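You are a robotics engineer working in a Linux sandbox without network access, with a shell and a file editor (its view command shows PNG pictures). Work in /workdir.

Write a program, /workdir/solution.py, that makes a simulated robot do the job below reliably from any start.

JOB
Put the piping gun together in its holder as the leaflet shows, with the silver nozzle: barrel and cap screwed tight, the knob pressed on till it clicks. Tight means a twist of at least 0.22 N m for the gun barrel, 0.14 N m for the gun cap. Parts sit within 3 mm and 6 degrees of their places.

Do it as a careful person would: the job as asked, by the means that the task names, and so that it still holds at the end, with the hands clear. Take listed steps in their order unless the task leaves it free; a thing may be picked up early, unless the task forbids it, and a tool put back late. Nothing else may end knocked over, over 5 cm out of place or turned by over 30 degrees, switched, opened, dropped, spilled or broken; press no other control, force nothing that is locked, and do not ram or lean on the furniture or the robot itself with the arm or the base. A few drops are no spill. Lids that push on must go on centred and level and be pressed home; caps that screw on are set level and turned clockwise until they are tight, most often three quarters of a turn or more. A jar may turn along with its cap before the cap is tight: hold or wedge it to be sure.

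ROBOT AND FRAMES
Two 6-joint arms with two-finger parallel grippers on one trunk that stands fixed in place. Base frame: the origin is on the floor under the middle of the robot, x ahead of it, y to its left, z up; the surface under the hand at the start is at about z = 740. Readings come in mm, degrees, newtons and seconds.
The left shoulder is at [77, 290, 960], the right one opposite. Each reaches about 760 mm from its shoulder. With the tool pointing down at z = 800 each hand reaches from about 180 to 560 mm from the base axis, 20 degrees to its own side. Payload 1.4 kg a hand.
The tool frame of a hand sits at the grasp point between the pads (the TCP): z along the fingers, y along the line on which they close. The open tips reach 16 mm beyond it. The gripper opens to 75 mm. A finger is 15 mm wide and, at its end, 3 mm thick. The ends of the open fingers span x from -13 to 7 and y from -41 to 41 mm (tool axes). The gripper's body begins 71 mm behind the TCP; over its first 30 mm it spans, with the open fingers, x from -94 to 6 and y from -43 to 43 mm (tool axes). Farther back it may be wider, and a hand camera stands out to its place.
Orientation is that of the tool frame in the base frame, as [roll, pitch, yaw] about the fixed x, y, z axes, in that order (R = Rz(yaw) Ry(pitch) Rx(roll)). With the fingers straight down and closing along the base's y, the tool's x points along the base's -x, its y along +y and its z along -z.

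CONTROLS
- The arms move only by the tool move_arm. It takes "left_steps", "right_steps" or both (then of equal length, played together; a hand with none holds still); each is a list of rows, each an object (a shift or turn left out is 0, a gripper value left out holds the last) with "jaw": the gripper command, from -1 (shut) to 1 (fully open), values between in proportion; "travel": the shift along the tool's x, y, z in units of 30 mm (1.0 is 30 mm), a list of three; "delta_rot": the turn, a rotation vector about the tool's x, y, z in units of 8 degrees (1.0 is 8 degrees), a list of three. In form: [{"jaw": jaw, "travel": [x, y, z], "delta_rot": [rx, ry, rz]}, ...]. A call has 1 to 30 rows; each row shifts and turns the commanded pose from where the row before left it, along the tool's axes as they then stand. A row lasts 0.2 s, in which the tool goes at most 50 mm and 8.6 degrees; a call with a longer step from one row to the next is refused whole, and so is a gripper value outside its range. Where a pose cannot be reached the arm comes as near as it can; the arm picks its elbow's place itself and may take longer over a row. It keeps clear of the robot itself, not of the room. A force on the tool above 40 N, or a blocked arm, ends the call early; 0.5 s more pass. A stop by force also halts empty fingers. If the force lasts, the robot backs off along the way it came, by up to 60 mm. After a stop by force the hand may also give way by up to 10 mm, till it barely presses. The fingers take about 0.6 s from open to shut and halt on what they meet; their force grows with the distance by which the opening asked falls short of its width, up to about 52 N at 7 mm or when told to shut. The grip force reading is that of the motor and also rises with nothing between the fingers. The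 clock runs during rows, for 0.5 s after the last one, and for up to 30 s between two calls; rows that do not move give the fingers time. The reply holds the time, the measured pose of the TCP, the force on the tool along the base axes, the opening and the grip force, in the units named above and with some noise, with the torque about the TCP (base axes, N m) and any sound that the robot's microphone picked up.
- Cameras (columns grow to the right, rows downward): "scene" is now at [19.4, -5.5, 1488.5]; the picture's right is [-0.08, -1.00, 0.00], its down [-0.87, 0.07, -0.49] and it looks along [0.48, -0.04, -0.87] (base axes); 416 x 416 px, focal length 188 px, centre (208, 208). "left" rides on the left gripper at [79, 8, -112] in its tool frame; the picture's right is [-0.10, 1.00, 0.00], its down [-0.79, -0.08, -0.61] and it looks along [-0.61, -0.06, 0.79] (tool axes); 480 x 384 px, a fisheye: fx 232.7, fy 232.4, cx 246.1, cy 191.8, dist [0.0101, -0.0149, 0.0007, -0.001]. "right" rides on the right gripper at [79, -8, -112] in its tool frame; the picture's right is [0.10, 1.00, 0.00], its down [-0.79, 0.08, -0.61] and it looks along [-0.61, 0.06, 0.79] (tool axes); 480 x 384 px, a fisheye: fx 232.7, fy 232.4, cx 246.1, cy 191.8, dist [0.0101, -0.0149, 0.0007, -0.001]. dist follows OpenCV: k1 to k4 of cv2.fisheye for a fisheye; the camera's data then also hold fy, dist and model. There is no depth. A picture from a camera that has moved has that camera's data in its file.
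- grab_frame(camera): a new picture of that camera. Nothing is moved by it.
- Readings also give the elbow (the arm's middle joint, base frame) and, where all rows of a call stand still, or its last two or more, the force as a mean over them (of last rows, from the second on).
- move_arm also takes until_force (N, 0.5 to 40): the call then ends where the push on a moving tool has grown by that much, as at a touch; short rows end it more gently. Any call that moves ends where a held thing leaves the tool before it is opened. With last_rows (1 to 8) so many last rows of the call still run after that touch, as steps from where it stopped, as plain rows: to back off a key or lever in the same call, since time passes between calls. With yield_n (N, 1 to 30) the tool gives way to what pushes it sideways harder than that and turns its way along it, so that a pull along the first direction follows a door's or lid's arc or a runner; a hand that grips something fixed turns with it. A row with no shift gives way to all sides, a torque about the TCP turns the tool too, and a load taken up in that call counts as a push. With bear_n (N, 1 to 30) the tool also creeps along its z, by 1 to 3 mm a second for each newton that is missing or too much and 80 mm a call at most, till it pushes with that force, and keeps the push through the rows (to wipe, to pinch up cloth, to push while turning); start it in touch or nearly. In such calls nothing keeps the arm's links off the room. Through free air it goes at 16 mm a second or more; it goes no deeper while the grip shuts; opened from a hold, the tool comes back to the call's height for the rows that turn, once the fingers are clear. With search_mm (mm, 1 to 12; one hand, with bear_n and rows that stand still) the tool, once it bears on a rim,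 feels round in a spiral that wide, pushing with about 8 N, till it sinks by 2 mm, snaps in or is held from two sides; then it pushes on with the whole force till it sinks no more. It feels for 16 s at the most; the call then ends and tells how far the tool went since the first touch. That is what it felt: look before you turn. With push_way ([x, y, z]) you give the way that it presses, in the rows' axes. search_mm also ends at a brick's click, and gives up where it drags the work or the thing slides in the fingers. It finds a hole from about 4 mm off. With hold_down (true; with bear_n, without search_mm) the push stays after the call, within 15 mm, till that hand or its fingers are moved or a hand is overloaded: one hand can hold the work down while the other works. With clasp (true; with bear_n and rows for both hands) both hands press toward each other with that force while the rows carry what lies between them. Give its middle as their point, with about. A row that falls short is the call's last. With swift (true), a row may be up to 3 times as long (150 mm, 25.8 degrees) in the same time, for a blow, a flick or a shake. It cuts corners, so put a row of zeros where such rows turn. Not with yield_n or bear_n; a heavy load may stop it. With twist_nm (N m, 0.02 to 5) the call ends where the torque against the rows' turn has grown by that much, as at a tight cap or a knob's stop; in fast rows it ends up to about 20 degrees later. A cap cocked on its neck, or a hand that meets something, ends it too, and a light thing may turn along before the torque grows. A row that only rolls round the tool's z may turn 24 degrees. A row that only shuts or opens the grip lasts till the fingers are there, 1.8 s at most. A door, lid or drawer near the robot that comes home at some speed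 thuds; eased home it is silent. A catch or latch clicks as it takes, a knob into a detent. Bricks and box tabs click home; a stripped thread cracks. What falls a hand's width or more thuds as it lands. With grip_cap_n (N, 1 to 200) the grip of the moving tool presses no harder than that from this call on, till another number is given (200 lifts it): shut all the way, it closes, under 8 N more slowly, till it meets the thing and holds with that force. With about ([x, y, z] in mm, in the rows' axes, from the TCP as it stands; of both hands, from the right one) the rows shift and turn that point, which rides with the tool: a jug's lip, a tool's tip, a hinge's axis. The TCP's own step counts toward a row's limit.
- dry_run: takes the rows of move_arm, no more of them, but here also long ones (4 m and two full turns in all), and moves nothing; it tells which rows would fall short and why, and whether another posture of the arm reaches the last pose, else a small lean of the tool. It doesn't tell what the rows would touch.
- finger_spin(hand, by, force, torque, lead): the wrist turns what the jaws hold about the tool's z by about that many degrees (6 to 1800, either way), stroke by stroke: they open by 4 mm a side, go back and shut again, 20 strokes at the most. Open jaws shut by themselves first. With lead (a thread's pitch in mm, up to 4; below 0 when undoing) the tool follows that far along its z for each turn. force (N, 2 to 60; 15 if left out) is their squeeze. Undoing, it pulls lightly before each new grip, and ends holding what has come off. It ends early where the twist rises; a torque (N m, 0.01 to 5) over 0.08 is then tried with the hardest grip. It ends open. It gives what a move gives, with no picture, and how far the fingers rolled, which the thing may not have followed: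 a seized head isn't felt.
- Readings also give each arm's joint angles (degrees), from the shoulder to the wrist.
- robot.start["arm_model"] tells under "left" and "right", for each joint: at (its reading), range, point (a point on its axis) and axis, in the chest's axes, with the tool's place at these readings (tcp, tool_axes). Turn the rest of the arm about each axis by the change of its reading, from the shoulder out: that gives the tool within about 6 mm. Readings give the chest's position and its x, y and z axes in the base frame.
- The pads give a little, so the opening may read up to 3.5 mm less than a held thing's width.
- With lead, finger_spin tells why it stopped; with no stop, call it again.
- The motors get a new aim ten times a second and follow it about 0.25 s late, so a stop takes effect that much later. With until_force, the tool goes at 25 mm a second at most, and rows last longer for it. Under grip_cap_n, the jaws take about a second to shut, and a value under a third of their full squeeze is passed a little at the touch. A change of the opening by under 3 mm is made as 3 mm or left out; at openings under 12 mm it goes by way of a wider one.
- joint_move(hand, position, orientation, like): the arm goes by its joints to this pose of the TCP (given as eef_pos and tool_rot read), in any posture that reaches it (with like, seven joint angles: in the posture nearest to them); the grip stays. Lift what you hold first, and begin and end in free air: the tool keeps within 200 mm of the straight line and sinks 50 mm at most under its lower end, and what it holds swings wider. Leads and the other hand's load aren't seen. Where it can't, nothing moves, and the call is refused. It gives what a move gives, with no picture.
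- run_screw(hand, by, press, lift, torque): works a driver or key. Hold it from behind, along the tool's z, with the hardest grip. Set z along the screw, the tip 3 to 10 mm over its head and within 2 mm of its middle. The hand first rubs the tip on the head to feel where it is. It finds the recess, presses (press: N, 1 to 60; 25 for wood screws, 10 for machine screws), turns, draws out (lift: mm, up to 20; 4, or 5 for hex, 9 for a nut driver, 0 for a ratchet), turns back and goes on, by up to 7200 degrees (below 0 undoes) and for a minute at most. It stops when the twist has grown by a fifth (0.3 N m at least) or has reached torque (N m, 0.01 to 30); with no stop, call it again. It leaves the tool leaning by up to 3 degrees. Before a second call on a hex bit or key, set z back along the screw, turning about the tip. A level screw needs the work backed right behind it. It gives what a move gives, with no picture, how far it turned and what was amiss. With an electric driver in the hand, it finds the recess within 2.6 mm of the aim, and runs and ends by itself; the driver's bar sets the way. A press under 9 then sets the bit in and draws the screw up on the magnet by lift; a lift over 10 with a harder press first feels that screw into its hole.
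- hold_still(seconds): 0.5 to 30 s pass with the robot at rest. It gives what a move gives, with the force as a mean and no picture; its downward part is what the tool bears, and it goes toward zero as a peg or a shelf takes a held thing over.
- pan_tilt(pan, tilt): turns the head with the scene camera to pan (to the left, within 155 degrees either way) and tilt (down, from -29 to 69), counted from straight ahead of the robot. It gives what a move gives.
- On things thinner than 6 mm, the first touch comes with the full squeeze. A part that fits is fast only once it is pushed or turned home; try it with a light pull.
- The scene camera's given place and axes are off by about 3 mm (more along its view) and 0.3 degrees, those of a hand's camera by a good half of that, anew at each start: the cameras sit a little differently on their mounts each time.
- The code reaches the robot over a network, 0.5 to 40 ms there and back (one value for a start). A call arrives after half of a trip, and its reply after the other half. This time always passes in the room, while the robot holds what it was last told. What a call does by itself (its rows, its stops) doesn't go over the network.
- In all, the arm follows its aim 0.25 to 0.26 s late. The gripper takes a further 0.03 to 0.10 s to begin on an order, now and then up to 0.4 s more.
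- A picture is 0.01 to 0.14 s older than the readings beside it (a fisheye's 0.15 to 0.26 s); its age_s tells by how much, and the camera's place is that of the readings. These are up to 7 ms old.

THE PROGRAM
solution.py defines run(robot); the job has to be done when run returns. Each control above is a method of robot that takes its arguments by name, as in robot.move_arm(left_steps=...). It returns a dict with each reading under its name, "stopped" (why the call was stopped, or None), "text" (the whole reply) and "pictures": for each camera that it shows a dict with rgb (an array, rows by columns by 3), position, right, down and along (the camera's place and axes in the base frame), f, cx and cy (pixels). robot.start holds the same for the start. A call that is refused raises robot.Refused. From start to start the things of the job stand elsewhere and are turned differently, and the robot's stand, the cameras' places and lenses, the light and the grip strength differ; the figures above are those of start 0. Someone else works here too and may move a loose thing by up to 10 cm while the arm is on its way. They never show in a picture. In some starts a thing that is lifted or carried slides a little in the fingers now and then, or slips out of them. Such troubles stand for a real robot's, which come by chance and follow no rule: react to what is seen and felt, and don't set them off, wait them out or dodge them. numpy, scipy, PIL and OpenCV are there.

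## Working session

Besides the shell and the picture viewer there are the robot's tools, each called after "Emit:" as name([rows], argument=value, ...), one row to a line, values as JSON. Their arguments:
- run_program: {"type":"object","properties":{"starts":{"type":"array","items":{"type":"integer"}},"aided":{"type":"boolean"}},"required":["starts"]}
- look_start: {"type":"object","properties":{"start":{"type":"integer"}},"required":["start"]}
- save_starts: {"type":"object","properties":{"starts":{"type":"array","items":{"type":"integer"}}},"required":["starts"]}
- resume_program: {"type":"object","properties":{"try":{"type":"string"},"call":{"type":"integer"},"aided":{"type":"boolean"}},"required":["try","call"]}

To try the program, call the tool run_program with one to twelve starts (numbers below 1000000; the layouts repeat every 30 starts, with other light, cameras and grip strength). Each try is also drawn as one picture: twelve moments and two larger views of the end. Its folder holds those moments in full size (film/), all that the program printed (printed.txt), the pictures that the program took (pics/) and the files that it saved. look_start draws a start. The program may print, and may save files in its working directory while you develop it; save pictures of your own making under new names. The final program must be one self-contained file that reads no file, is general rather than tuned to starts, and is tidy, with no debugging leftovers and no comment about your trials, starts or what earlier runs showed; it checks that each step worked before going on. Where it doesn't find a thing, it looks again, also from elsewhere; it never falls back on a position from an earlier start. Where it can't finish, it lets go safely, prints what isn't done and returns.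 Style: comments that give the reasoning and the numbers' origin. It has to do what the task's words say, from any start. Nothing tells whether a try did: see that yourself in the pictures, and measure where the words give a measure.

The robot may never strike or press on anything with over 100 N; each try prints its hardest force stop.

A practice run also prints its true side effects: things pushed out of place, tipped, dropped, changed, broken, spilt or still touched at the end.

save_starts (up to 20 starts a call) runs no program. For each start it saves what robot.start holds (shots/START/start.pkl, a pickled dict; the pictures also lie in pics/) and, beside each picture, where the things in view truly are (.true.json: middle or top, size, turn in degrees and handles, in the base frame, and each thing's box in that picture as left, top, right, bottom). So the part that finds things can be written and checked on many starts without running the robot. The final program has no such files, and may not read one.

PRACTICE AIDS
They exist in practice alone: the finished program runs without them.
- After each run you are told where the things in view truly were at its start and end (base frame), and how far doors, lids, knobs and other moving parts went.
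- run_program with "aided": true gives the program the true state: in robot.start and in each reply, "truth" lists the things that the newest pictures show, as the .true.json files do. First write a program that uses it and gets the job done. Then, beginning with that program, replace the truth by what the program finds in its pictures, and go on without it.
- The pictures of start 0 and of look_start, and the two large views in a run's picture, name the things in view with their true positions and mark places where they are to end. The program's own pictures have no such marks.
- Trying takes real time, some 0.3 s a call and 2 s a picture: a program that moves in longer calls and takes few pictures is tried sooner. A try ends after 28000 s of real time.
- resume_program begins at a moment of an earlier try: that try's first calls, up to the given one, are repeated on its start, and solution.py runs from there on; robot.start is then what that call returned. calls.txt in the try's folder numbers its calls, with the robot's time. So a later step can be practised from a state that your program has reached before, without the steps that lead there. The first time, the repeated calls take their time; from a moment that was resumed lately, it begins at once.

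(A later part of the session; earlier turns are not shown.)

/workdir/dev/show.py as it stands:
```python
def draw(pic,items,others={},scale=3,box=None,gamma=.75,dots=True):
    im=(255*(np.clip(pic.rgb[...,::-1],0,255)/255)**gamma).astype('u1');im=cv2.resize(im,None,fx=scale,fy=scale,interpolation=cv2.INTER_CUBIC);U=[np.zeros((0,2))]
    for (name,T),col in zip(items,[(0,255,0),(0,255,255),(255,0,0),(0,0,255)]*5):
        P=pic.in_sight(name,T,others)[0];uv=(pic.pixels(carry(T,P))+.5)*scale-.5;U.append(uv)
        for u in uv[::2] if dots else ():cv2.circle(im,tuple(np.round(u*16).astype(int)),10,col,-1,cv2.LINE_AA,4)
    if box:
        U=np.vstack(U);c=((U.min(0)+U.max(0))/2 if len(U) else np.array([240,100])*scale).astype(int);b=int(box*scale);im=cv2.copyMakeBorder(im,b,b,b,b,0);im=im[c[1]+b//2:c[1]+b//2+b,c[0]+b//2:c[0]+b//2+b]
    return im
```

Emit:
run_program(starts=[346,347,348,349,350,351,352,353,354,355,356,357])

```text
start 346: the program ran to its end; ended at 985 s after 728 calls; force stops 0; side effects: none; picture: runs/050_start346/film.png
truly, at the start (base frame, mm): gun collar middle [571.0, 221.0, 752.0], turned -131.0 degrees; round nozzle middle [382.0, 175.0, 757.0], turned -63.0 degrees; gun plunger middle [663.0, 114.0, 807.0], turned 175.0 degrees; dose sleeve middle [461.0, -185.0, 751.0], turned -73.0 degrees; gun barrel middle [599.0, 382.0, 760.0], turned -143.0 degrees; gun cap middle [516.0, -58.0, 749.0], turned 26.0 degrees; gun knob middle [300.0, -84.0, 752.0], turned -160.0 degrees; star nozzle middle [475.0, 254.0, 762.0], turned -90.0 degrees; nozzle block middle [475.0, 290.0, 750.0], turned -90.0 degrees
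truly, at the end (base frame, mm): gun collar middle [485.0, 100.0, 802.0], turned -92.0 degrees; dose sleeve middle [484.0, 100.0, 902.0], turned -53.0 degrees; gun barrel middle [485.0, 100.0, 840.0], turned 75.0 degrees; gun cap middle [485.0, 100.0, 882.0], turned 36.0 degrees; gun knob middle [484.0, 100.0, 935.0], turned -130.0 degrees; mill crank middle [390.0, 590.0, 749.0], turned 0.0 degrees; thumb nut middle [380.0, 675.0, 748.0], turned -90.0 degrees; long shaft roller middle [503.0, 632.0, 770.0], turned 16.0 degrees; nozzle block middle [475.0, 290.0, 750.0], turned -90.0 degrees; star nozzle middle [475.0, 254.0, 762.0], turned -90.0 degrees; roller rest middle [545.0, 655.0, 747.0], turned -90.0 degrees; short shaft roller middle [587.0, 655.0, 770.0], turned 1.0 degrees
The collar is in place.
Trouble: the nozzle is no longer there.
The nozzle is in place.
The barrel is in place.
The plunger is in place.
The cap is in place.
Trouble: stopped in row 4 (right hand): the held thing left the tool; the commanded pose is now the measured one.
The sleeve is in place.
The knob is in place.
The piping gun is put together.

start 347: the program ran to its end; ended at 935 s after 692 calls; force stops 0; side effects: none; picture: runs/050_start347/film.png
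truly, at the start (base frame, mm): gun collar middle [304.0, -31.0, 752.0], turned -68.0 degrees; round nozzle middle [334.0, -175.0, 757.0], turned 57.0 degrees; gun plunger middle [387.0, 42.0, 807.0], turned 100.0 degrees; dose sleeve middle [644.0, -176.0, 751.0], turned -103.0 degrees; gun barrel middle [607.0, 133.0, 760.0], turned 139.0 degrees; gun cap middle [587.0, 38.0, 749.0], turned 152.0 degrees; gun knob middle [389.0, -58.0, 752.0], turned -124.0 degrees; star nozzle middle [475.0, 104.0, 762.0], turned -90.0 degrees; nozzle block middle [475.0, 140.0, 750.0], turned -90.0 degrees
truly, at the end (base frame, mm): gun collar middle [485.0, -50.0, 802.0], turned -92.0 degrees; gun plunger middle [485.0, -50.0, 865.0], turned 91.0 degrees; dose sleeve middle [485.0, -50.0, 902.0], turned -81.0 degrees; gun barrel middle [485.0, -50.0, 840.0], turned 57.0 degrees; gun cap middle [485.0, -50.0, 882.0], turned 110.0 degrees; gun knob middle [485.0, -50.0, 935.0], turned -131.0 degrees; thumb nut middle [380.0, 525.0, 748.0], turned -90.0 degrees; thumb nut middle [380.0, 585.0, 748.0], turned -90.0 degrees; mill crank middle [390.0, 440.0, 749.0], turned 0.0 degrees; long shaft roller middle [503.0, 482.0, 770.0], turned 16.0 degrees; roller rest middle [545.0, 505.0, 747.0], turned -90.0 degrees; short shaft roller middle [587.0, 505.0, 770.0], turned 1.0 degrees
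Trouble: the collar is no longer there.
The collar is in place.
The nozzle is in place.
The barrel is in place.
The plunger is in place.
The cap is in place.
The sleeve is in place.
The knob is in place.
The piping gun is put together.

start 348: the program ran to its end; ended at 847 s after 668 calls; force stops 0; side effects: none; picture: runs/050_start348/film.png
truly, at the start (base frame, mm): gun collar middle [234.0, 246.0, 752.0], turned -124.0 degrees; round nozzle middle [391.0, -50.0, 757.0], turned -122.0 degrees; gun plunger middle [542.0, 196.0, 807.0], turned 133.0 degrees; dose sleeve middle [428.0, -192.0, 751.0], turned -7.0 degrees; gun barrel middle [509.0, 23.0, 760.0], turned -117.0 degrees; gun cap middle [458.0, 230.0, 749.0], turned -114.0 degrees; gun knob middle [266.0, 159.0, 752.0], turned 150.0 degrees; star nozzle middle [375.0, 254.0, 762.0], turned -90.0 degrees; nozzle block middle [375.0, 290.0, 750.0], turned -90.0 degrees; mill crank middle [290.0, 590.0, 749.0], turned 0.0 degrees; long shaft roller middle [403.0, 632.0, 770.0], turned 16.0 degrees
truly, at the end (base frame, mm): gun collar middle [385.0, 100.0, 802.0], turned -92.0 degrees; dose sleeve middle [385.0, 100.0, 902.0], turned 33.0 degrees; gun barrel middle [385.0, 100.0, 840.0], turned 114.0 degrees; gun cap middle [385.0, 100.0, 882.0], turned -104.0 degrees; gun knob middle [385.0, 100.0, 935.0], turned -171.0 degrees; mill crank middle [290.0, 590.0, 749.0], turned 0.0 degrees; thumb nut middle [280.0, 675.0, 748.0], turned -90.0 degrees; long shaft roller middle [403.0, 632.0, 770.0], turned 16.0 degrees; thumb nut middle [280.0, 735.0, 748.0], turned -90.0 degrees; nozzle block middle [375.0, 290.0, 750.0], turned -90.0 degrees; star nozzle middle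 [375.0, 254.0, 762.0], turned -90.0 degrees; roller rest middle [445.0, 655.0, 747.0], turned -90.0 degrees; short shaft roller middle [487.0, 655.0, 770.0], turned 1.0 degrees
The collar is in place.
The nozzle is in place.
The barrel is in place.
The plunger is in place.
The cap is in place.
The sleeve is in place.
The knob is in place.
The piping gun is put together.

start 349: the program ran to its end; ended at 882 s after 664 calls; force stops 0; side effects: none; picture: runs/050_start349/film.png
truly, at the start (base frame, mm): gun collar middle [297.0, 162.0, 752.0], turned -144.0 degrees; round nozzle middle [383.0, 240.0, 757.0], turned 153.0 degrees; gun plunger middle [462.0, -153.0, 807.0], turned -19.0 degrees; dose sleeve middle [525.0, -46.0, 751.0], turned 72.0 degrees; gun barrel middle [550.0, -161.0, 760.0], turned 129.0 degrees; gun cap middle [507.0, 48.0, 749.0], turned 98.0 degrees; gun knob middle [279.0, -114.0, 752.0], turned 17.0 degrees; star nozzle middle [425.0, 104.0, 762.0], turned -90.0 degrees; nozzle block middle [425.0, 140.0, 750.0], turned -90.0 degrees
truly, at the end (base frame, mm): gun collar middle [435.0, -50.0, 802.0], turned -152.0 degrees; dose sleeve middle [435.0, -50.0, 902.0], turned 61.0 degrees; gun barrel middle [435.0, -50.0, 840.0], turned -145.0 degrees; gun cap middle [435.0, -50.0, 882.0], turned 128.0 degrees; gun knob middle [435.0, -50.0, 935.0], turned -3.0 degrees; thumb nut middle [330.0, 525.0, 748.0], turned -90.0 degrees; thumb nut middle [330.0, 585.0, 748.0], turned -90.0 degrees; mill crank middle [340.0, 440.0, 749.0], turned 0.0 degrees; long shaft roller middle [453.0, 482.0, 770.0], turned 16.0 degrees; roller rest middle [495.0, 505.0, 747.0], turned -90.0 degrees; short shaft roller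 middle [537.0, 505.0, 770.0], turned 1.0 degrees
The collar is in place.
The nozzle is in place.
The barrel is in place.
The plunger is in place.
The cap is in place.
The sleeve is in place.
The knob is in place.
The piping gun is put together.

start 350: the program ran to its end; ended at 902 s after 727 calls; force stops 0; side effects: none; picture: runs/050_start350/film.png
truly, at the start (base frame, mm): gun collar middle [505.0, -72.0, 752.0], turned -76.0 degrees; round nozzle middle [375.0, -151.0, 757.0], turned 163.0 degrees; gun plunger middle [554.0, 8.0, 807.0], turned 157.0 degrees; dose sleeve middle [221.0, -321.0, 751.0], turned -158.0 degrees; gun barrel middle [242.0, -156.0, 760.0], turned 81.0 degrees; gun cap middle [365.0, -271.0, 749.0], turned 15.0 degrees; gun knob middle [299.0, -51.0, 752.0], turned 10.0 degrees; star nozzle middle [375.0, 104.0, 762.0], turned -90.0 degrees; nozzle block middle [375.0, 140.0, 750.0], turned -90.0 degrees
truly, at the end (base frame, mm): gun collar middle [385.0, -50.0, 802.0], turned -91.0 degrees; gun plunger middle [385.0, -50.0, 865.0], turned 128.0 degrees; dose sleeve middle [385.0, -49.0, 902.0], turned 162.0 degrees; gun barrel middle [385.0, -50.0, 840.0], turned -144.0 degrees; gun cap middle [385.0, -50.0, 882.0], turned 44.0 degrees; gun knob middle [385.0, -50.0, 935.0], turned 1.0 degrees; thumb nut middle [280.0, 525.0, 748.0], turned -90.0 degrees; thumb nut middle [280.0, 585.0, 748.0], turned -90.0 degrees; mill crank middle [290.0, 440.0, 749.0], turned 0.0 degrees; long shaft roller middle [403.0, 482.0, 770.0], turned 16.0 degrees; roller rest middle [445.0, 505.0, 747.0], turned -90.0 degrees; short shaft roller middle [487.0, 505.0, 770.0], turned 1.0 degrees; flour drawer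 middle [315.0, 870.0, 761.0], turned -90.0 degrees
The collar is in place.
The nozzle is in place.
The barrel is in place.
The plunger is in place.
The cap is in place.
The sleeve is in place.
The knob is in place.
The piping gun is put together.

start 351: the program ran to its end; ended at 1154 s after 593 calls; force stops 0; side effects: none; picture: runs/050_start351/film.png
truly, at the start (base frame, mm): gun collar middle [622.0, 167.0, 752.0], turned 36.0 degrees; round nozzle middle [487.0, -204.0, 757.0], turned -123.0 degrees; gun plunger middle [520.0, -101.0, 807.0], turned 21.0 degrees; dose sleeve middle [402.0, -189.0, 751.0], turned -59.0 degrees; gun barrel middle [510.0, -1.0, 760.0], turned -87.0 degrees; gun cap middle [274.0, -120.0, 749.0], turned 177.0 degrees; gun knob middle [346.0, -253.0, 752.0], turned -67.0 degrees; thumb nut middle [330.0, 475.0, 748.0], turned -90.0 degrees; mill crank middle [340.0, 390.0, 749.0], turned 0.0 degrees; thumb nut middle [330.0, 535.0, 748.0], turned -90.0 degrees; long shaft roller middle [453.0, 432.0, 770.0], turned 16.0 degrees; roller rest middle [495.0, 455.0, 747.0], turned -90.0 degrees; short shaft roller middle [537.0, 455.0, 770.0], turned 1.0 degrees; star nozzle middle [425.0, 54.0, 762.0], turned -90.0 degrees; leaflet middle [696.0, -211.0, 873.0], turned -94.0 degrees; nozzle block middle [425.0, 90.0, 750.0], turned -90.0 degrees
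truly, at the end (base frame, mm): gun collar middle [439.0, -104.0, 810.0], turned -19.0 degrees; round nozzle middle [438.0, -107.0, 805.0], turned -133.0 degrees; gun plunger middle [520.0, -101.0, 807.0], turned 21.0 degrees; dose sleeve middle [402.0, -189.0, 751.0], turned -59.0 degrees; gun barrel middle [510.0, -1.0, 760.0], turned -87.0 degrees; gun cap middle [274.0, -120.0, 749.0], turned 177.0 degrees; gun knob middle [346.0, -253.0, 752.0], turned -67.0 degrees; thumb nut middle [330.0, 535.0, 748.0], turned -90.0 degrees; thumb nut middle [330.0, 475.0, 748.0], turned -90.0 degrees; mill crank middle [340.0, 390.0, 749.0], turned 0.0 degrees; long shaft roller middle [453.0, 432.0, 770.0], turned 16.0 degrees; roller rest middle [495.0, 455.0, 747.0], turned -90.0 degrees; short shaft roller middle [537.0, 455.0, 770.0], turned 1.0 degrees; flour drawer middle [365.0, 820.0, 761.0], turned -90.0 degrees
The collar is in place.
Trouble: the nozzle does not sit on the gun.
Trouble: the hand meets something.
Trouble: the nozzle is no longer there.
Trouble: the nozzle is nowhere to be seen.
Trouble: the nozzle is nowhere to be seen.
Trouble: the nozzle is nowhere to be seen.
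Trouble: the nozzle is nowhere to be seen.
Trouble: the nozzle is nowhere to be seen.
Trouble: the nozzle is nowhere to be seen.
Trouble: the nozzle is nowhere to be seen.
Stopped: the nozzle could not be fitted.
Not done: nozzle, barrel, plunger, cap, sleeve, knob.

start 352: the program ran to its end; ended at 860 s after 664 calls; force stops 0; side effects: none; picture: runs/050_start352/film.png
truly, at the start (base frame, mm): gun collar middle [265.0, 150.0, 752.0], turned -64.0 degrees; round nozzle middle [270.0, 10.0, 757.0], turned 61.0 degrees; gun plunger middle [357.0, -265.0, 807.0], turned -148.0 degrees; dose sleeve middle [449.0, -205.0, 751.0], turned -29.0 degrees; gun barrel middle [489.0, -72.0, 760.0], turned -36.0 degrees; gun cap middle [346.0, -158.0, 749.0], turned -117.0 degrees; gun knob middle [302.0, -90.0, 752.0], turned 89.0 degrees; star nozzle middle [375.0, 154.0, 762.0], turned -90.0 degrees; nozzle block middle [375.0, 190.0, 750.0], turned -90.0 degrees
truly, at the end (base frame, mm): gun collar middle [385.0, 0.0, 802.0], turned -32.0 degrees; round nozzle middle [385.0, 0.0, 778.0], turned 85.0 degrees; gun plunger middle [384.0, -1.0, 865.0], turned -119.0 degrees; dose sleeve middle [385.0, -1.0, 902.0], turned 12.0 degrees; gun barrel middle [385.0, 0.0, 840.0], turned -164.0 degrees; gun cap middle [385.0, 0.0, 882.0], turned -127.0 degrees; gun knob middle [384.0, -1.0, 935.0], turned 77.0 degrees; mill crank middle [290.0, 490.0, 749.0], turned 0.0 degrees; thumb nut middle [280.0, 575.0, 748.0], turned -90.0 degrees; thumb nut middle [280.0, 635.0, 748.0], turned -90.0 degrees; long shaft roller middle [403.0, 532.0, 770.0], turned 16.0 degrees; roller rest middle [445.0, 555.0, 747.0], turned -90.0 degrees;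 short shaft roller middle [487.0, 555.0, 770.0], turned 1.0 degrees; nozzle block middle [375.0, 190.0, 750.0], turned -90.0 degrees; star nozzle middle [375.0, 154.0, 762.0], turned -90.0 degrees
The collar is in place.
The nozzle is in place.
The barrel is in place.
The plunger is in place.
Trouble: the cap is no longer there.
The cap is in place.
The sleeve is in place.
The knob is in place.
The piping gun is put together.

start 353: the program ran to its end; ended at 867 s after 657 calls; force stops 0; side effects: none; picture: runs/050_start353/film.png
truly, at the start (base frame, mm): gun collar middle [426.0, 278.0, 752.0], turned 133.0 degrees; round nozzle middle [552.0, 174.0, 757.0], turned 78.0 degrees; gun plunger middle [424.0, -160.0, 807.0], turned 80.0 degrees; dose sleeve middle [503.0, -123.0, 751.0], turned -47.0 degrees; gun barrel middle [481.0, -29.0, 760.0], turned -109.0 degrees; gun cap middle [242.0, -118.0, 749.0], turned -50.0 degrees; gun knob middle [397.0, -218.0, 752.0], turned -77.0 degrees; star nozzle middle [375.0, 104.0, 762.0], turned -90.0 degrees; nozzle block middle [375.0, 140.0, 750.0], turned -90.0 degrees; leaflet middle [716.0, -166.0, 873.0], turned -92.0 degrees; mill crank middle [290.0, 440.0, 749.0], turned 0.0 degrees
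truly, at the end (base frame, mm): gun collar middle [385.0, -50.0, 802.0], turned 88.0 degrees; gun plunger middle [385.0, -50.0, 865.0], turned 100.0 degrees; gun barrel middle [385.0, -50.0, 840.0], turned 138.0 degrees; gun cap middle [385.0, -50.0, 882.0], turned -90.0 degrees; gun knob middle [385.0, -50.0, 935.0], turned -47.0 degrees; thumb nut middle [280.0, 525.0, 748.0], turned -90.0 degrees; thumb nut middle [280.0, 585.0, 748.0], turned -90.0 degrees; mill crank middle [290.0, 440.0, 749.0], turned 0.0 degrees; long shaft roller middle [403.0, 482.0, 770.0], turned 16.0 degrees; roller rest middle [445.0, 505.0, 747.0], turned -90.0 degrees; short shaft roller middle [487.0, 505.0, 770.0], turned 1.0 degrees; flour drawer middle [315.0, 870.0, 761.0], turned -90.0 degrees
The collar is in place.
The nozzle is in place.
The barrel is in place.
The plunger is in place.
Trouble: the cap is no longer there.
The cap is in place.
The sleeve is in place.
The knob is in place.
The piping gun is put together.

start 354: the program ran to its end; ended at 903 s after 671 calls; force stops 0; side effects: none; picture: runs/050_start354/film.png
truly, at the start (base frame, mm): gun collar middle [350.0, 237.0, 752.0], turned -153.0 degrees; round nozzle middle [583.0, 286.0, 757.0], turned 93.0 degrees; gun plunger middle [362.0, -112.0, 807.0], turned 99.0 degrees; dose sleeve middle [487.0, -20.0, 751.0], turned 136.0 degrees; gun barrel middle [372.0, 5.0, 760.0], turned 131.0 degrees; gun cap middle [582.0, 134.0, 749.0], turned -127.0 degrees; gun knob middle [572.0, -76.0, 752.0], turned -161.0 degrees; mill crank middle [390.0, 590.0, 749.0], turned 0.0 degrees; thumb nut middle [380.0, 675.0, 748.0], turned -90.0 degrees; thumb nut middle [380.0, 735.0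, 748.0], turned -90.0 degrees; long shaft roller middle [503.0, 632.0, 770.0], turned 16.0 degrees; nozzle block middle [475.0, 290.0, 750.0], turned -90.0 degrees; star nozzle middle [475.0, 254.0, 762.0], turned -90.0 degrees; roller rest middle [545.0, 655.0, 747.0], turned -90.0 degrees; short shaft roller middle [587.0, 655.0, 770.0], turned 1.0 degrees
truly, at the end (base frame, mm): gun collar middle [485.0, 100.0, 802.0], turned -152.0 degrees; dose sleeve middle [485.0, 100.0, 902.0], turned 154.0 degrees; gun barrel middle [485.0, 100.0, 840.0], turned -144.0 degrees; gun cap middle [485.0, 100.0, 882.0], turned -138.0 degrees; gun knob middle [485.0, 100.0, 935.0], turned -131.0 degrees; mill crank middle [390.0, 590.0, 749.0], turned 0.0 degrees; long shaft roller middle [503.0, 632.0, 770.0], turned 16.0 degrees; nozzle block middle [475.0, 290.0, 750.0], turned -90.0 degrees; star nozzle middle [475.0, 254.0, 762.0], turned -90.0 degrees; roller rest middle [545.0, 655.0, 747.0], turned -90.0 degrees; short shaft roller middle [587.0, 655.0, 770.0], turned 1.0 degrees
The collar is in place.
The nozzle is in place.
The barrel is in place.
The plunger is in place.
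The cap is in place.
The sleeve is in place.
The knob is in place.
The piping gun is put together.

start 355: the program ran to its end; ended at 845 s after 649 calls; force stops 0; side effects: none; picture: runs/050_start355/film.png
truly, at the start (base frame, mm): gun collar middle [492.0, -56.0, 752.0], turned -140.0 degrees; round nozzle middle [474.0, 22.0, 757.0], turned -180.0 degrees; gun plunger middle [274.0, -47.0, 807.0], turned -46.0 degrees; dose sleeve middle [347.0, -83.0, 751.0], turned 46.0 degrees; gun barrel middle [494.0, 290.0, 760.0], turned 154.0 degrees; gun cap middle [475.0, -253.0, 749.0], turned 12.0 degrees; gun knob middle [203.0, -34.0, 752.0], turned -46.0 degrees; star nozzle middle [375.0, 154.0, 762.0], turned -90.0 degrees; nozzle block middle [375.0, 190.0, 750.0], turned -90.0 degrees; mill crank middle [290.0, 490.0, 749.0], turned 0.0 degrees; leaflet middle [686.0, -127.0, 873.0], turned -87.0 degrees
truly, at the end (base frame, mm): gun collar middle [385.0, 0.0, 802.0], turned -92.0 degrees; dose sleeve middle [385.0, 0.0, 902.0], turned 47.0 degrees; gun barrel middle [385.0, 0.0, 840.0], turned 46.0 degrees; gun cap middle [385.0, 0.0, 882.0], turned 50.0 degrees; gun knob middle [384.0, 0.0, 935.0], turned 44.0 degrees; mill crank middle [290.0, 490.0, 749.0], turned 0.0 degrees; thumb nut middle [280.0, 575.0, 748.0], turned -90.0 degrees; thumb nut middle [280.0, 635.0, 748.0], turned -90.0 degrees; long shaft roller middle [403.0, 532.0, 770.0], turned 16.0 degrees; roller rest middle [445.0, 555.0, 747.0], turned -90.0 degrees; short shaft roller middle [487.0, 555.0, 770.0], turned 1.0 degrees; nozzle block middle [375.0, 190.0, 750.0], turned -90.0 degrees; star nozzle middle [375.0, 154.0, 762.0], turned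 -90.0 degrees
The collar is in place.
The nozzle is in place.
The barrel is in place.
The plunger is in place.
The cap is in place.
The sleeve is in place.
The knob is in place.
The piping gun is put together.

start 356: the program ran to its end; ended at 1107 s after 889 calls; force stops 0; side effects: none; picture: runs/050_start356/film.png
truly, at the start (base frame, mm): gun collar middle [643.0, 148.0, 752.0], turned -5.0 degrees; round nozzle middle [280.0, 181.0, 757.0], turned 162.0 degrees; gun plunger middle [529.0, -128.0, 807.0], turned 102.0 degrees; dose sleeve middle [361.0, -155.0, 751.0], turned -57.0 degrees; gun barrel middle [576.0, 50.0, 760.0], turned -85.0 degrees; gun cap middle [267.0, -258.0, 749.0], turned 107.0 degrees; gun knob middle [271.0, -9.0, 752.0], turned 20.0 degrees; star nozzle middle [425.0, 104.0, 762.0], turned -90.0 degrees; nozzle block middle [425.0, 140.0, 750.0], turned -90.0 degrees; mill crank middle [340.0, 440.0, 749.0], turned 0.0 degrees; long shaft roller middle [453.0, 482.0, 770.0], turned 16.0 degrees; thumb nut middle [330.0, 525.0, 748.0], turned -90.0 degrees; leaflet middle [741.0, -159.0, 873.0], turned -87.0 degrees
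truly, at the end (base frame, mm): gun collar middle [435.0, -50.0, 802.0], turned -32.0 degrees; round nozzle middle [435.0, -49.0, 778.0], turned -176.0 degrees; gun plunger middle [435.0, -49.0, 865.0], turned 121.0 degrees; dose sleeve middle [435.0, -49.0, 902.0], turned -48.0 degrees; gun barrel middle [435.0, -50.0, 840.0], turned -115.0 degrees; gun cap middle [435.0, -50.0, 882.0], turned -133.0 degrees; gun knob middle [435.0, -49.0, 935.0], turned -20.0 degrees; thumb nut middle [330.0, 525.0, 748.0], turned -90.0 degrees; thumb nut middle [330.0, 585.0, 748.0], turned -90.0 degrees; mill crank middle [340.0, 440.0, 749.0], turned 0.0 degrees; long shaft roller middle [453.0, 482.0, 770.0], turned 16.0 degrees; roller rest middle [495.0, 505.0, 747.0], turned -90.0 degrees; short shaft roller middle [537.0, 505.0, 770.0], turned 1.0 degrees
The collar is in place.
The nozzle is in place.
The barrel is in place.
The plunger is in place.
Trouble: the cap is no longer there.
The cap is in place.
The sleeve is in place.
The knob is in place.
The piping gun is put together.

start 357: the program ran to its end; ended at 871 s after 670 calls; force stops 0; side effects: none; picture: runs/050_start357/film.png
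truly, at the start (base frame, mm): gun collar middle [556.0, 63.0, 752.0], turned -143.0 degrees; round nozzle middle [292.0, -37.0, 757.0], turned -178.0 degrees; gun plunger middle [270.0, -141.0, 807.0], turned 73.0 degrees; gun barrel middle [568.0, -57.0, 760.0], turned -83.0 degrees; gun cap middle [514.0, -153.0, 749.0], turned 21.0 degrees; gun knob middle [374.0, -229.0, 752.0], turned 141.0 degrees; star nozzle middle [425.0, 104.0, 762.0], turned -90.0 degrees; nozzle block middle [425.0, 140.0, 750.0], turned -90.0 degrees
truly, at the end (base frame, mm): gun collar middle [435.0, -50.0, 802.0], turned 148.0 degrees; round nozzle middle [435.0, -50.0, 778.0], turned 169.0 degrees; gun plunger middle [435.0, -50.0, 865.0], turned 73.0 degrees; dose sleeve middle [435.0, -49.0, 902.0], turned -126.0 degrees; gun barrel middle [435.0, -50.0, 840.0], turned -175.0 degrees; gun cap middle [435.0, -50.0, 882.0], turned 30.0 degrees; gun knob middle [435.0, -50.0, 935.0], turned 167.0 degrees; thumb nut middle [330.0, 525.0, 748.0], turned -90.0 degrees; mill crank middle [340.0, 440.0, 749.0], turned 0.0 degrees; thumb nut middle [330.0, 585.0, 748.0], turned -90.0 degrees; long shaft roller middle [453.0, 482.0, 770.0], turned 16.0 degrees; roller rest middle [495.0, 505.0, 747.0], turned -90.0 degrees; short shaft roller middle [537.0, 505.0, 770.0], turned 1.0 degrees
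The collar is in place.
The nozzle is in place.
The barrel is in place.
The plunger is in place.
The cap is in place.
The sleeve is in place.
The knob is in place.
The piping gun is put together.
```

View /workdir/runs/050_start351/film.png

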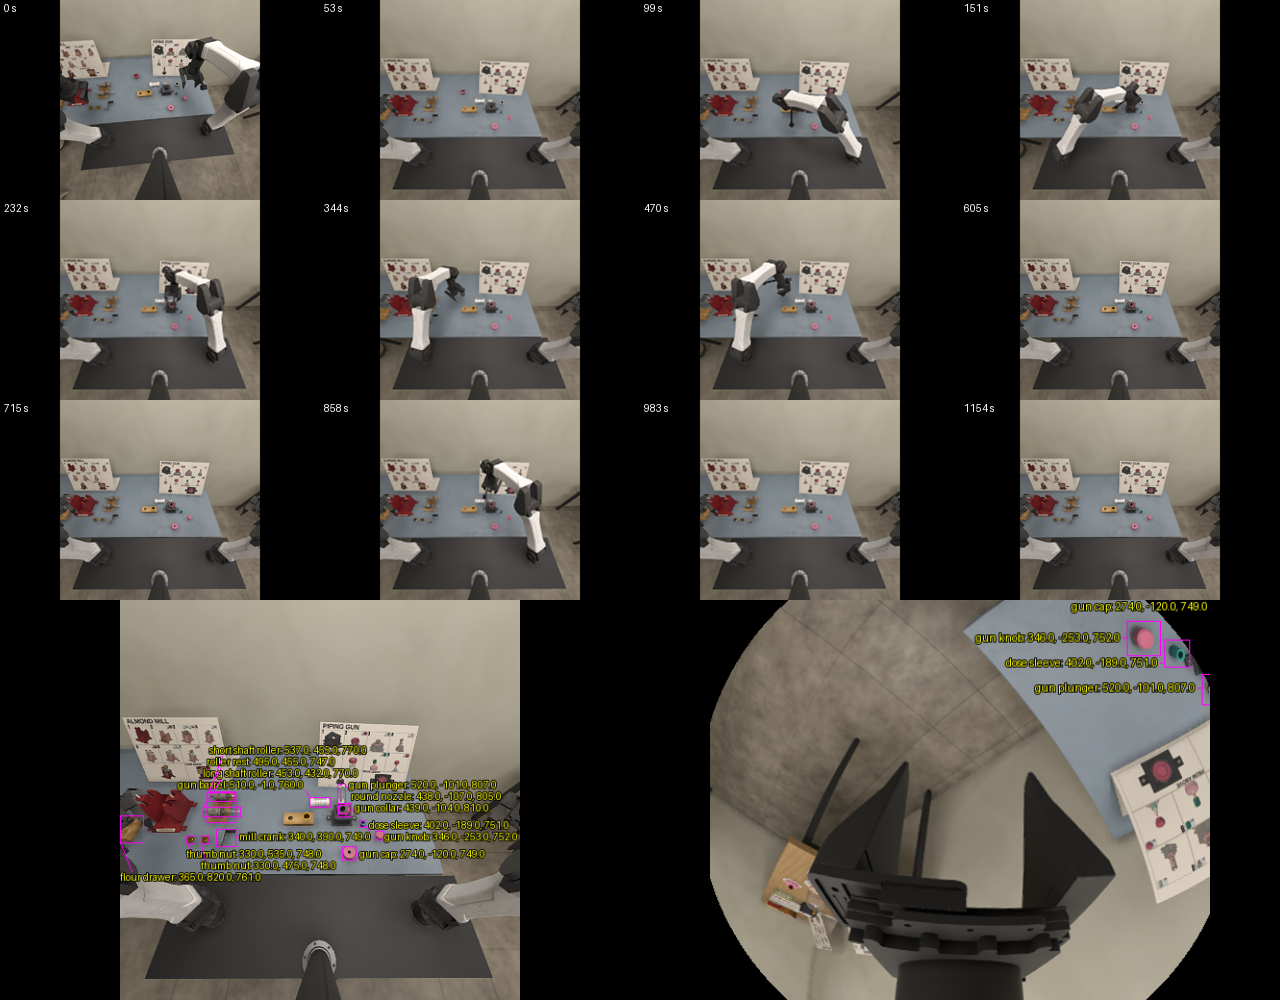

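```bash
cd /workdir; ls runs/050_start351; ls runs/050_start351/pics | grep png | head -70 | tr '\n' ' '; sed -n 40,175p runs/050_start351/calls.txt | cut -c1-120 | paste - - | head -80; cat build.sh; ls dev exp src
```

```text
calls.txt
film
film.png
pics
printed.txt
solution.py
000_left.png 000_right.png 000_scene.png 007_scene.png 011_left.png 015_left.png 020_left.png 024_left.png 027_left.png 031_left.png 038_right.png 042_right.png 047_right.png 052_right.png 057_right.png 061_right.png 065_scene.png 069_left.png 072_left.png 076_left.png 083_left.png 088_left.png 091_left.png 122_left.png 127_scene.png 130_right.png 134_right.png 137_right.png 140_right.png 146_right.png 150_right.png 153_right.png 157_right.png 179_right.png 182_right.png 186_right.png 192_right.png 196_right.png 200_scene.png 203_left.png 206_left.png 210_left.png 213_left.png 216_left.png 220_left.png 223_left.png 229_right.png 232_right.png 241_scene.png 244_left.png 247_left.png 251_left.png 254_left.png 257_left.png 261_left.png 264_left.png 267_left.png 271_left.png 274_left.png 280_scene.png 283_left.png 286_left.png 289_left.png 293_left.png 296_left.png 299_left.png 302_left.png 305_left.png 309_left.png 313_right.png 40 83.9 s hold_still	41 83.9 s grab_frame
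42 90.7 s move_arm	43 91.4 s move_arm
44 92.5 s hold_still	45 92.5 s grab_frame
46 99.1 s move_arm	47 100.1 s hold_still
48 100.1 s grab_frame	49 106.3 s move_arm
50 107.3 s pan_tilt	51 107.3 s grab_frame
52 114.6 s move_arm	53 115.6 s hold_still
54 115.6 s grab_frame	55 118.2 s move_arm
56 119.2 s hold_still	57 119.2 s grab_frame
58 120.4 s move_arm	59 121.4 s hold_still
60 121.5 s grab_frame	61 122.9 s move_arm
62 123.7 s move_arm	63 126.2 s move_arm
64 127.6 s move_arm	65 128.6 s hold_still
66 128.6 s grab_frame	67 133.7 s move_arm
68 134.5 s move_arm	69 135.5 s hold_still
70 135.5 s grab_frame	71 136.4 s move_arm
72 137.4 s hold_still	73 137.4 s grab_frame
74 138.3 s move_arm	75 139.0 s move_arm
76 139.9 s move_arm	77 140.6 s move_arm
78 141.3 s move_arm	79 142.1 s move_arm
80 142.8 s move_arm	81 143.6 s move_arm
82 144.3 s move_arm	83 145.1 s move_arm
84 145.8 s move_arm	85 146.5 s move_arm
86 150.7 s move_arm	87 152.0 s move_arm
88 152.8 s move_arm	89 153.5 s move_arm
90 154.2 s move_arm	91 155.0 s move_arm
92 155.7 s move_arm	93 156.4 s move_arm
94 157.2 s move_arm	95 157.9 s move_arm
96 158.7 s move_arm	97 159.8 s move_arm
98 161.2 s move_arm	99 162.5 s move_arm
100 163.5 s hold_still	101 163.6 s grab_frame
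102 170.2 s move_arm	103 171.6 s move_arm
104 172.6 s pan_tilt	105 172.6 s grab_frame
106 178.4 s move_arm	107 179.4 s hold_still
108 179.5 s grab_frame	109 182.5 s move_arm
110 183.5 s hold_still	111 183.5 s grab_frame
112 186.5 s move_arm	113 187.6 s hold_still
114 187.6 s grab_frame	115 188.8 s move_arm
116 189.8 s hold_still	117 189.9 s grab_frame
118 191.3 s move_arm	119 193.8 s move_arm
120 195.2 s move_arm	121 196.2 s hold_still
122 196.2 s grab_frame	123 198.3 s move_arm
124 199.1 s move_arm	125 200.1 s hold_still
126 200.1 s grab_frame	127 201.2 s move_arm
128 202.2 s hold_still	129 202.2 s grab_frame
130 203.1 s move_arm	131 204.1 s hold_still
132 204.1 s grab_frame	133 205.0 s move_arm
134 205.7 s move_arm	135 206.4 s move_arm
136 207.2 s move_arm	137 207.9 s move_arm
138 208.7 s move_arm	139 209.4 s move_arm
140 210.1 s move_arm	141 210.9 s move_arm
142 211.6 s move_arm	143 212.3 s move_arm
144 213.1 s move_arm	145 213.8 s move_arm
146 214.6 s move_arm	147 215.3 s move_arm
148 216.1 s move_arm	149 217.2 s move_arm
150 218.5 s move_arm	151 219.9 s move_arm
152 220.9 s hold_still	153 220.9 s grab_frame
154 225.4 s move_arm	155 226.4 s hold_still
156 226.4 s grab_frame	157 231.7 s move_arm
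158 232.8 s hold_still	159 232.8 s grab_frame
160 233.8 s move_arm	161 235.0 s move_arm
162 236.3 s move_arm	163 240.7 s move_arm
164 241.7 s hold_still	165 241.8 s grab_frame
166 243.8 s move_arm	167 244.8 s hold_still
168 244.9 s grab_frame	169 251.5 s move_arm
170 252.5 s move_arm	171 253.5 s pan_tilt
172 253.5 s grab_frame	173 260.3 s move_arm
174 261.3 s hold_still	175 261.4 s grab_frame
#!/bin/bash
# usage: build.sh [exp file | final]
cd /workdir
cat src/[1-8]*.py dev/show.py > dev/lib.py
if [ "$1" = final ]; then cat src/*.py > solution.py
elif [ -n "$1" ]; then cat src/[0-8]*.py $1 dev/show.py dev/hooks.py > solution.py
else cat src/*.py dev/show.py dev/hooks.py > solution.py; fi
python -c "import solution"
dev:
G.pkl
ba0.py
cal1.py
cal2.py
cal3.py
cal4.py
cal5.py
cal6.py
cal7.py
cal8.py
core0.py
e1.py
e2.py
e3.py
ed.py
fing.py
fits.py
fits2.py
g.pkl
hooks.py
inhand.py
lib.py
mont.py
moves.py
off.py
offjob.py
plot.py
rows.pkl
scenes.py
show.py
sinks.py
steps.py
t7.py
t_bar.py
t_coh.py
t_dbg.py
t_depth.py
t_dims.py
t_empty.py
t_empty2.py
t_feas.py
t_feas2.py
t_fence.py
t_load.py
t_load2.py
t_mouth.py
t_moves.py
t_nb.py
t_noz.py
t_park.py
t_plan.py
t_press.py
t_press2.py
t_rec.py
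t_rec2.py
t_rec3.py
t_refit.py
t_refit2.py
t_route.py
t_route2.py
t_route3.py
t_self.py
t_self2.py
t_self3.py
t_self4.py
t_self5.py
t_self6.py
t_self7.py
t_self8.py
t_survey.py
t_sv2.py
t_tab.py
t_tmp.py
t_upt.py
t_why2.py
t_wrist.py
vis0.py
why.py

exp:
common.py
drop.py
e10.py
e11.py
e12.py
e13.py
e30.py
e31.py
e4.py
e5.py
e6.py
e7.py
e8.py
e9.py
nudge.py
res.py
upt.py
wrist.py

src:
00_head.py
10_geometry.py
20_kinematics.py
30_shapes.py
40_camera.py
50_arm.py
60_survey.py
70_bench.py
80_job.py
90_run.py
```

```bash
cd /workdir && cat > /tmp/m.py <<'E'
import sys,cv2,numpy as np,glob
run=sys.argv[1]; ids=sys.argv[2].split(','); box=[int(v) for v in sys.argv[3].split(',')] if len(sys.argv)>3 else (140,60,360,280)
z=float(sys.argv[4]) if len(sys.argv)>4 else 1.8
ims=[]
for i in ids:
    f=glob.glob(f'runs/{run}*/pics/{int(i):03d}_*.png')[0]
    im=cv2.imread(f)[box[1]:box[3],box[0]:box[2]]
    im=cv2.resize(im,None,fx=z,fy=z,interpolation=cv2.INTER_CUBIC)
    cv2.putText(im,f.split('/')[-1][:-4],(4,16),0,.55,(0,255,255),1)
    ims.append(im)
n=4
while len(ims)%n:ims.append(0*ims[0])
cv2.imwrite('v/a.png',np.vstack([np.hstack(ims[k:k+n]) for k in range(0,len(ims),n)]))
E
python /tmp/m.py 050_start351 122,140,146,150,153,157,179,182,186,192,196,203 130,50,360,280 1.7
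```

```text
(no output)
```

View /workdir/v/a.png

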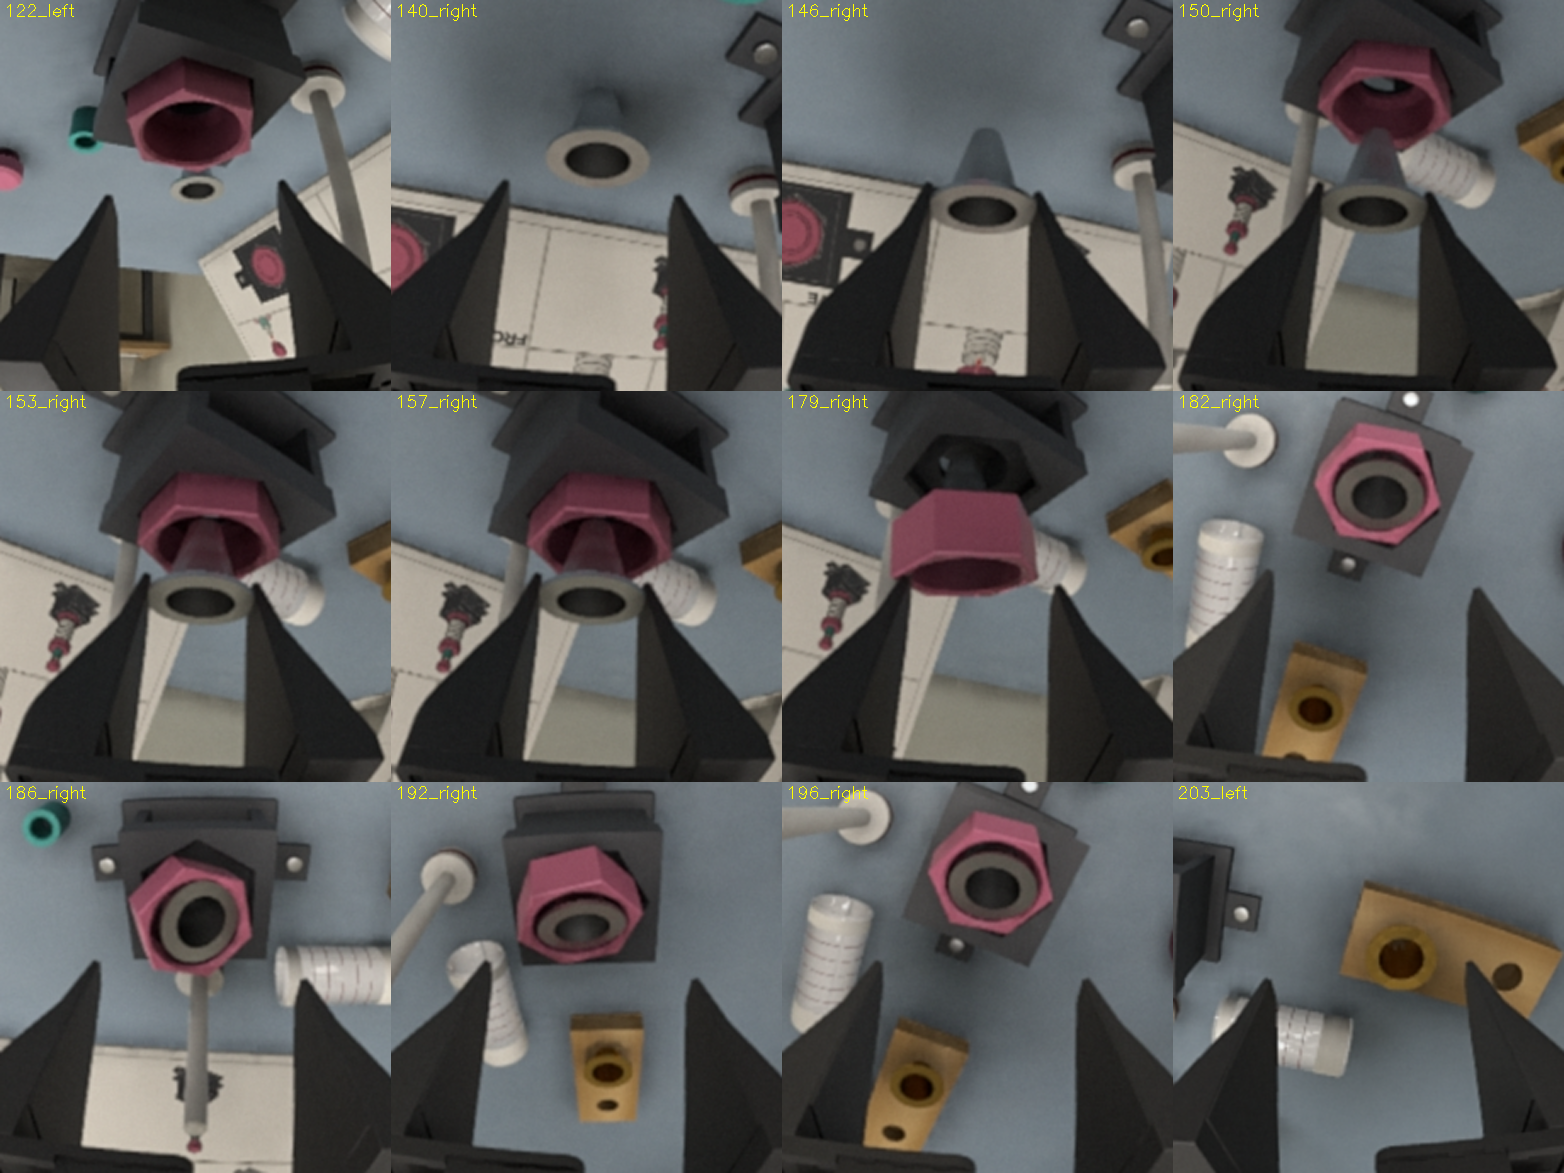

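```bash
cd /workdir && python /tmp/m.py 050_start351 157,179 170,60,330,260 3.2; python - <<'E'
import cv2
im=cv2.imread('/workdir/v/a.png'); cv2.imwrite('/workdir/v/a.png',im[:,:im.shape[1]//2])
E
cat runs/050_start351/pics/179_right.json | head -40 | tr -d '\n ' ; echo; ./build.sh; cat dev/hooks.py; cat dev/moves.py
```

```text
{"position":[321.8,-165.0,924.3],"right":[-0.5481,0.8362,-0.0188],"down":[0.303,0.2195,0.9274],"along":[0.7796,0.5026,-0.3737],"f":232.7,"cx":246.1,"cy":191.8,"fy":232.4,"dist":[0.0101,-0.0149,0.0007,-0.001],"model":"fisheye","age_s":0.248}


# ======== dev hooks
import pickle,time,os,zlib
np.set_printoptions(precision=2,suppress=True,linewidth=220)
LOG=[];PICS={};CUR={'n':0,'t':0,'arm':None,'truth':None}
TRUE=dict(collar='gun collar',nozzle='round nozzle',barrel='gun barrel',plunger='gun plunger',cap='gun cap',sleeve='dose sleeve',knob='gun knob')
import builtins
def say(*a):
    with open('dbg.txt','a') as f:builtins.print('[%d %.0f]'%(CUR['n'],CUR['t']),*[('%.2f'%x if isinstance(x,float) else x) for x in a],file=f)
def print(*a):
    say('PRINT',*a)
    if 'in place' not in str(a[0]):builtins.print(CUR['n'],*a)
class Spy:
    def __init__(s,r): s._r=r;s.start=r.start;s.Refused=r.Refused
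    def __getattr__(s,k):
        f=getattr(s._r,k)
        def g(**kw):
            r=f(**kw);CUR['n']+=1;CUR['t']=r.get('t',CUR['t'])
            if k=='grab_frame':CUR['truth']=r.get('truth');CUR['pic']=r['pictures'][kw['camera']];PICS[CUR['n']]=dict(CUR['pic'],truth=CUR['truth'],camera=kw['camera'])
            x={a:b for a,b in r.items() if not a.startswith(('left_','right_','chest','head','right joints','left joints')) and a not in('t','text','pictures','truth','stopped','taken')}
            if k=='dry_run':pass
            elif x or r.get('stopped'):say('!!',k,r.get('stopped'),x)
            elif k=='move_arm' and not r['text'].startswith('t:'):say('!! text',r['text'].split('\nt:')[0][:300])
            return r
        return g
def truth_of(name):
    t=CUR['truth'];t=t['things'] if isinstance(t,dict) and 'things' in t else t
    for x in t or ():
        if x['name']==TRUE.get(name):return '%s yaw %s tilt %s'%(x['centre'],x['yaw'],x['tilt'])
    return ''
_fit=Picture.fit
def fit(s,name,guess,doubt,others,*a,**k):
    f=_fit(s,name,guess,doubt,others,*a,**k)
    if s.dist is not None:
        d=amounts(inverse(guess)@f.pose)
        if not CUR.get('quiet'):say('  fit',name,f.score,'d',d,'mid',middle_of(name,f.pose).round(1),'tilt %.1f'%angle_between(f.pose[:3,2],Z),truth_of(name))
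        LOG.append(dict(kind='fit',n=CUR['n'],name=name,guess=guess,doubt=doubt,others=dict(others),pose=f.pose,score=f.score,cam=s.pose,usable=zlib.compress(s.usable.tobytes())))
    return f
Picture.fit=fit
_play=Arm.play
def play(s,aims,width=None,**k):
    try:_play(s,aims,width,**k)
    finally:
        T=s.load if s.holds else s.tool@shift(PINCH);H=CUR.get('job') and CUR['job'].places.get('holder')
        LOG.append(dict(kind='move',n=CUR['n'],t=CUR['t'],arm=s.name,q=s.q,aim=s.aim,tool=s.tool,holds=s.holds,held=s.held,F=s.reading('contact_force'),M=s.reading('wrist_torque'),w=s.width))
        if H is not None and H is not False and s.holds and norm((inverse(H)@T)[:2,3])<15:
            L=inverse(H)@T;e=s.lead(s.held[:3,3])
            say('   .',s.holds,L[:3,3].round(1),'tilt',np.degrees(L[:2,2]).round(1),'spin %.1f'%heading(L[:3,0]),'lead',e.round(1),'F',s.reading('contact_force'),'Mz',s.reading('wrist_torque')[2],'w',s.width,s.reading('grip_force'))
Arm.play=play
def traced(cls,names):
    for n in names:
        if hasattr(cls,n):
            def mk(f,n):
                def g(s,*a,**k):
                    say('>',n,*[x.name if isinstance(x,Arm) else x for x in a if isinstance(x,(str,Arm,int,float))])
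                    if n=='add':snap()
                    try:
                        r=f(s,*a,**k)
                        if isinstance(r,(bool,np.bool_)):say('<',n,r)
                        if n=='stroke':say('<',n,*r)
                        return r
                    except Trouble as e:say('<',n,'TROUBLE',e);raise
                return g
            setattr(cls,n,mk(getattr(cls,n),n))
traced(Job,'first_survey survey calibrate inspect find pick put_on put_down let_go fasten stroke press confirm recover add make_room'.split());traced(Arm,['rub'])
_match=Colours.match
def match(s,name,pose,tint,reach=12):
    r=_match(s,name,pose,tint,reach)
    return r
Colours.match=match
_rec=Job.recognise
def rec(s,pic,name,target):
    LOG.append(dict(kind='rec',n=CUR['n'],name=name,target=target,places=dict(s.places),done=list(s.done),cam=pic.pose,usable=zlib.compress(pic.usable.tobytes())))
    CUR['quiet']=True
    try:r=_rec(s,pic,name,target)
    finally:CUR['quiet']=False
    say('  recognise',name,*(['None'] if r is None else [middle_of(name,r).round(1),'tilt %.0f head %.0f'%(angle_between(r[:3,2],Z),heading(r[:3,2]))]),'truth',truth_of(name));return r
Job.recognise=rec
_ta=Colours.table_around
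def ta(s,name,pose):
    r=_ta(s,name,pose);say('  around',r,'overlap',s.match(name,pose,s.tint(name),reach=1)[0]);return r
Colours.table_around=ta
_tw=Job.twist
def tw(s,arm):
    t=_tw(s,arm);say('   twist',t,'Mz',arm.reading('wrist_torque')[2],'yaw %.1f'%heading(arm.tool[:3,1]),'lag %.1f'%wrap(heading(arm.tool[:3,1])-heading(arm.model.tool(arm.aim)[:3,1])),carry(inverse(s.places['holder'])@arm.tool,PINCH).round(1),arm.reading('contact_force'),arm.width,arm.reading('grip_force'));return t
Job.twist=tw
_sink=Arm.sink
def sink(s,tool,point,creep,force):
    g=_sink(s,tool,point,creep,force);m=-s.miss(tool,point);c=s.model.camera(s.q)[0][:3,3]-carry(s.tool,point);c=unit(c*[1,1,0])
    say('  sink',s.holds,s.name,'gap',g,'away %.2f side %.2f'%(-m@c,m@np.cross(Z,c)),'pitch %.0f'%angle_between(s.tool[:3,2],-Z),'Fz',s.reading('contact_force')[2]);return g
Arm.sink=sink
_ml=Job.measure_load
def ml(s,arm,pic):
    h=arm.held;_ml(s,arm,pic);d=amounts(shift(-PINCH)@arm.held@inverse(h)@shift(PINCH));say('  load',arm.holds,'moved',d.round(1),'SLID' if norm(d[:3])>2.5 or norm(d[3:])>3 else '')
Job.measure_load=ml
def snap(tag=''):
    j=CUR['job'];say('SNAP',tag)
    pickle.dump(dict(job={k:v for k,v in j.__dict__.items() if k not in('robot','arms','bench','places')},bench=j.bench.__dict__,arms=[{**{k:v for k,v in a.__dict__.items() if k not in('robot','model','reply')},'reply':{k:v for k,v in a.reply.items() if k!='pictures'},'model':a.model.__dict__} for a in j.arms]),open('snap%d.pkl'%CUR['n'],'wb'))
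def restore(robot,run,n):
    d=pickle.load(open('/workdir/runs/%s/snap%d.pkl'%(run,n),'rb'));j=Job.__new__(Job);j.eyes=[];j.__dict__.update(d['job']);j.robot=robot;j.bench=Bench();j.bench.__dict__.update(d['bench']);j.places=j.bench.places;j.arms=[]
    for x in d['arms']:
        a=Arm.__new__(Arm);a.mishaps=[];a.heard="";a.span=0;a.__dict__.update(x);a.robot=robot;a.model=Calibration.__new__(Calibration);a.model.__dict__.update(x['model']);j.arms.append(a)
    CUR['job']=j;CUR['n']=n;return j
_init=Job.__init__
def init(s,r):_init(s,r);CUR['job']=s
Job.__init__=init
_run=run
def run(robot):
    t0=time.process_time()
    try:_run(Spy(robot))
    finally:
        say('cpu',time.process_time()-t0);j=CUR['job']
        pickle.dump(dict(log=LOG,pics=PICS,bench=j.bench.__dict__,models=[a.model.__dict__ for a in j.arms]),open('log.pkl','wb'))
import sys,pickle;sys.path.insert(0,'/workdir/dev')
from lib import *
np.set_printoptions(precision=1,suppress=True,linewidth=220)
r,lo,hi=sys.argv[1],int(sys.argv[2]),int(sys.argv[3])
D=pickle.load(open('/workdir/runs/'+r.replace('.','_start')+'/log.pkl','rb'))
for m in D['log']:
    if m['kind']=='move' and lo<=m['n']<=hi:print(m['n'],m['arm'][0],'q',m['q'],'aim-q',m['aim']-m['q'],'p',carry(m['tool'],PINCH),'F',m['F'],'w',m['w'])
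```

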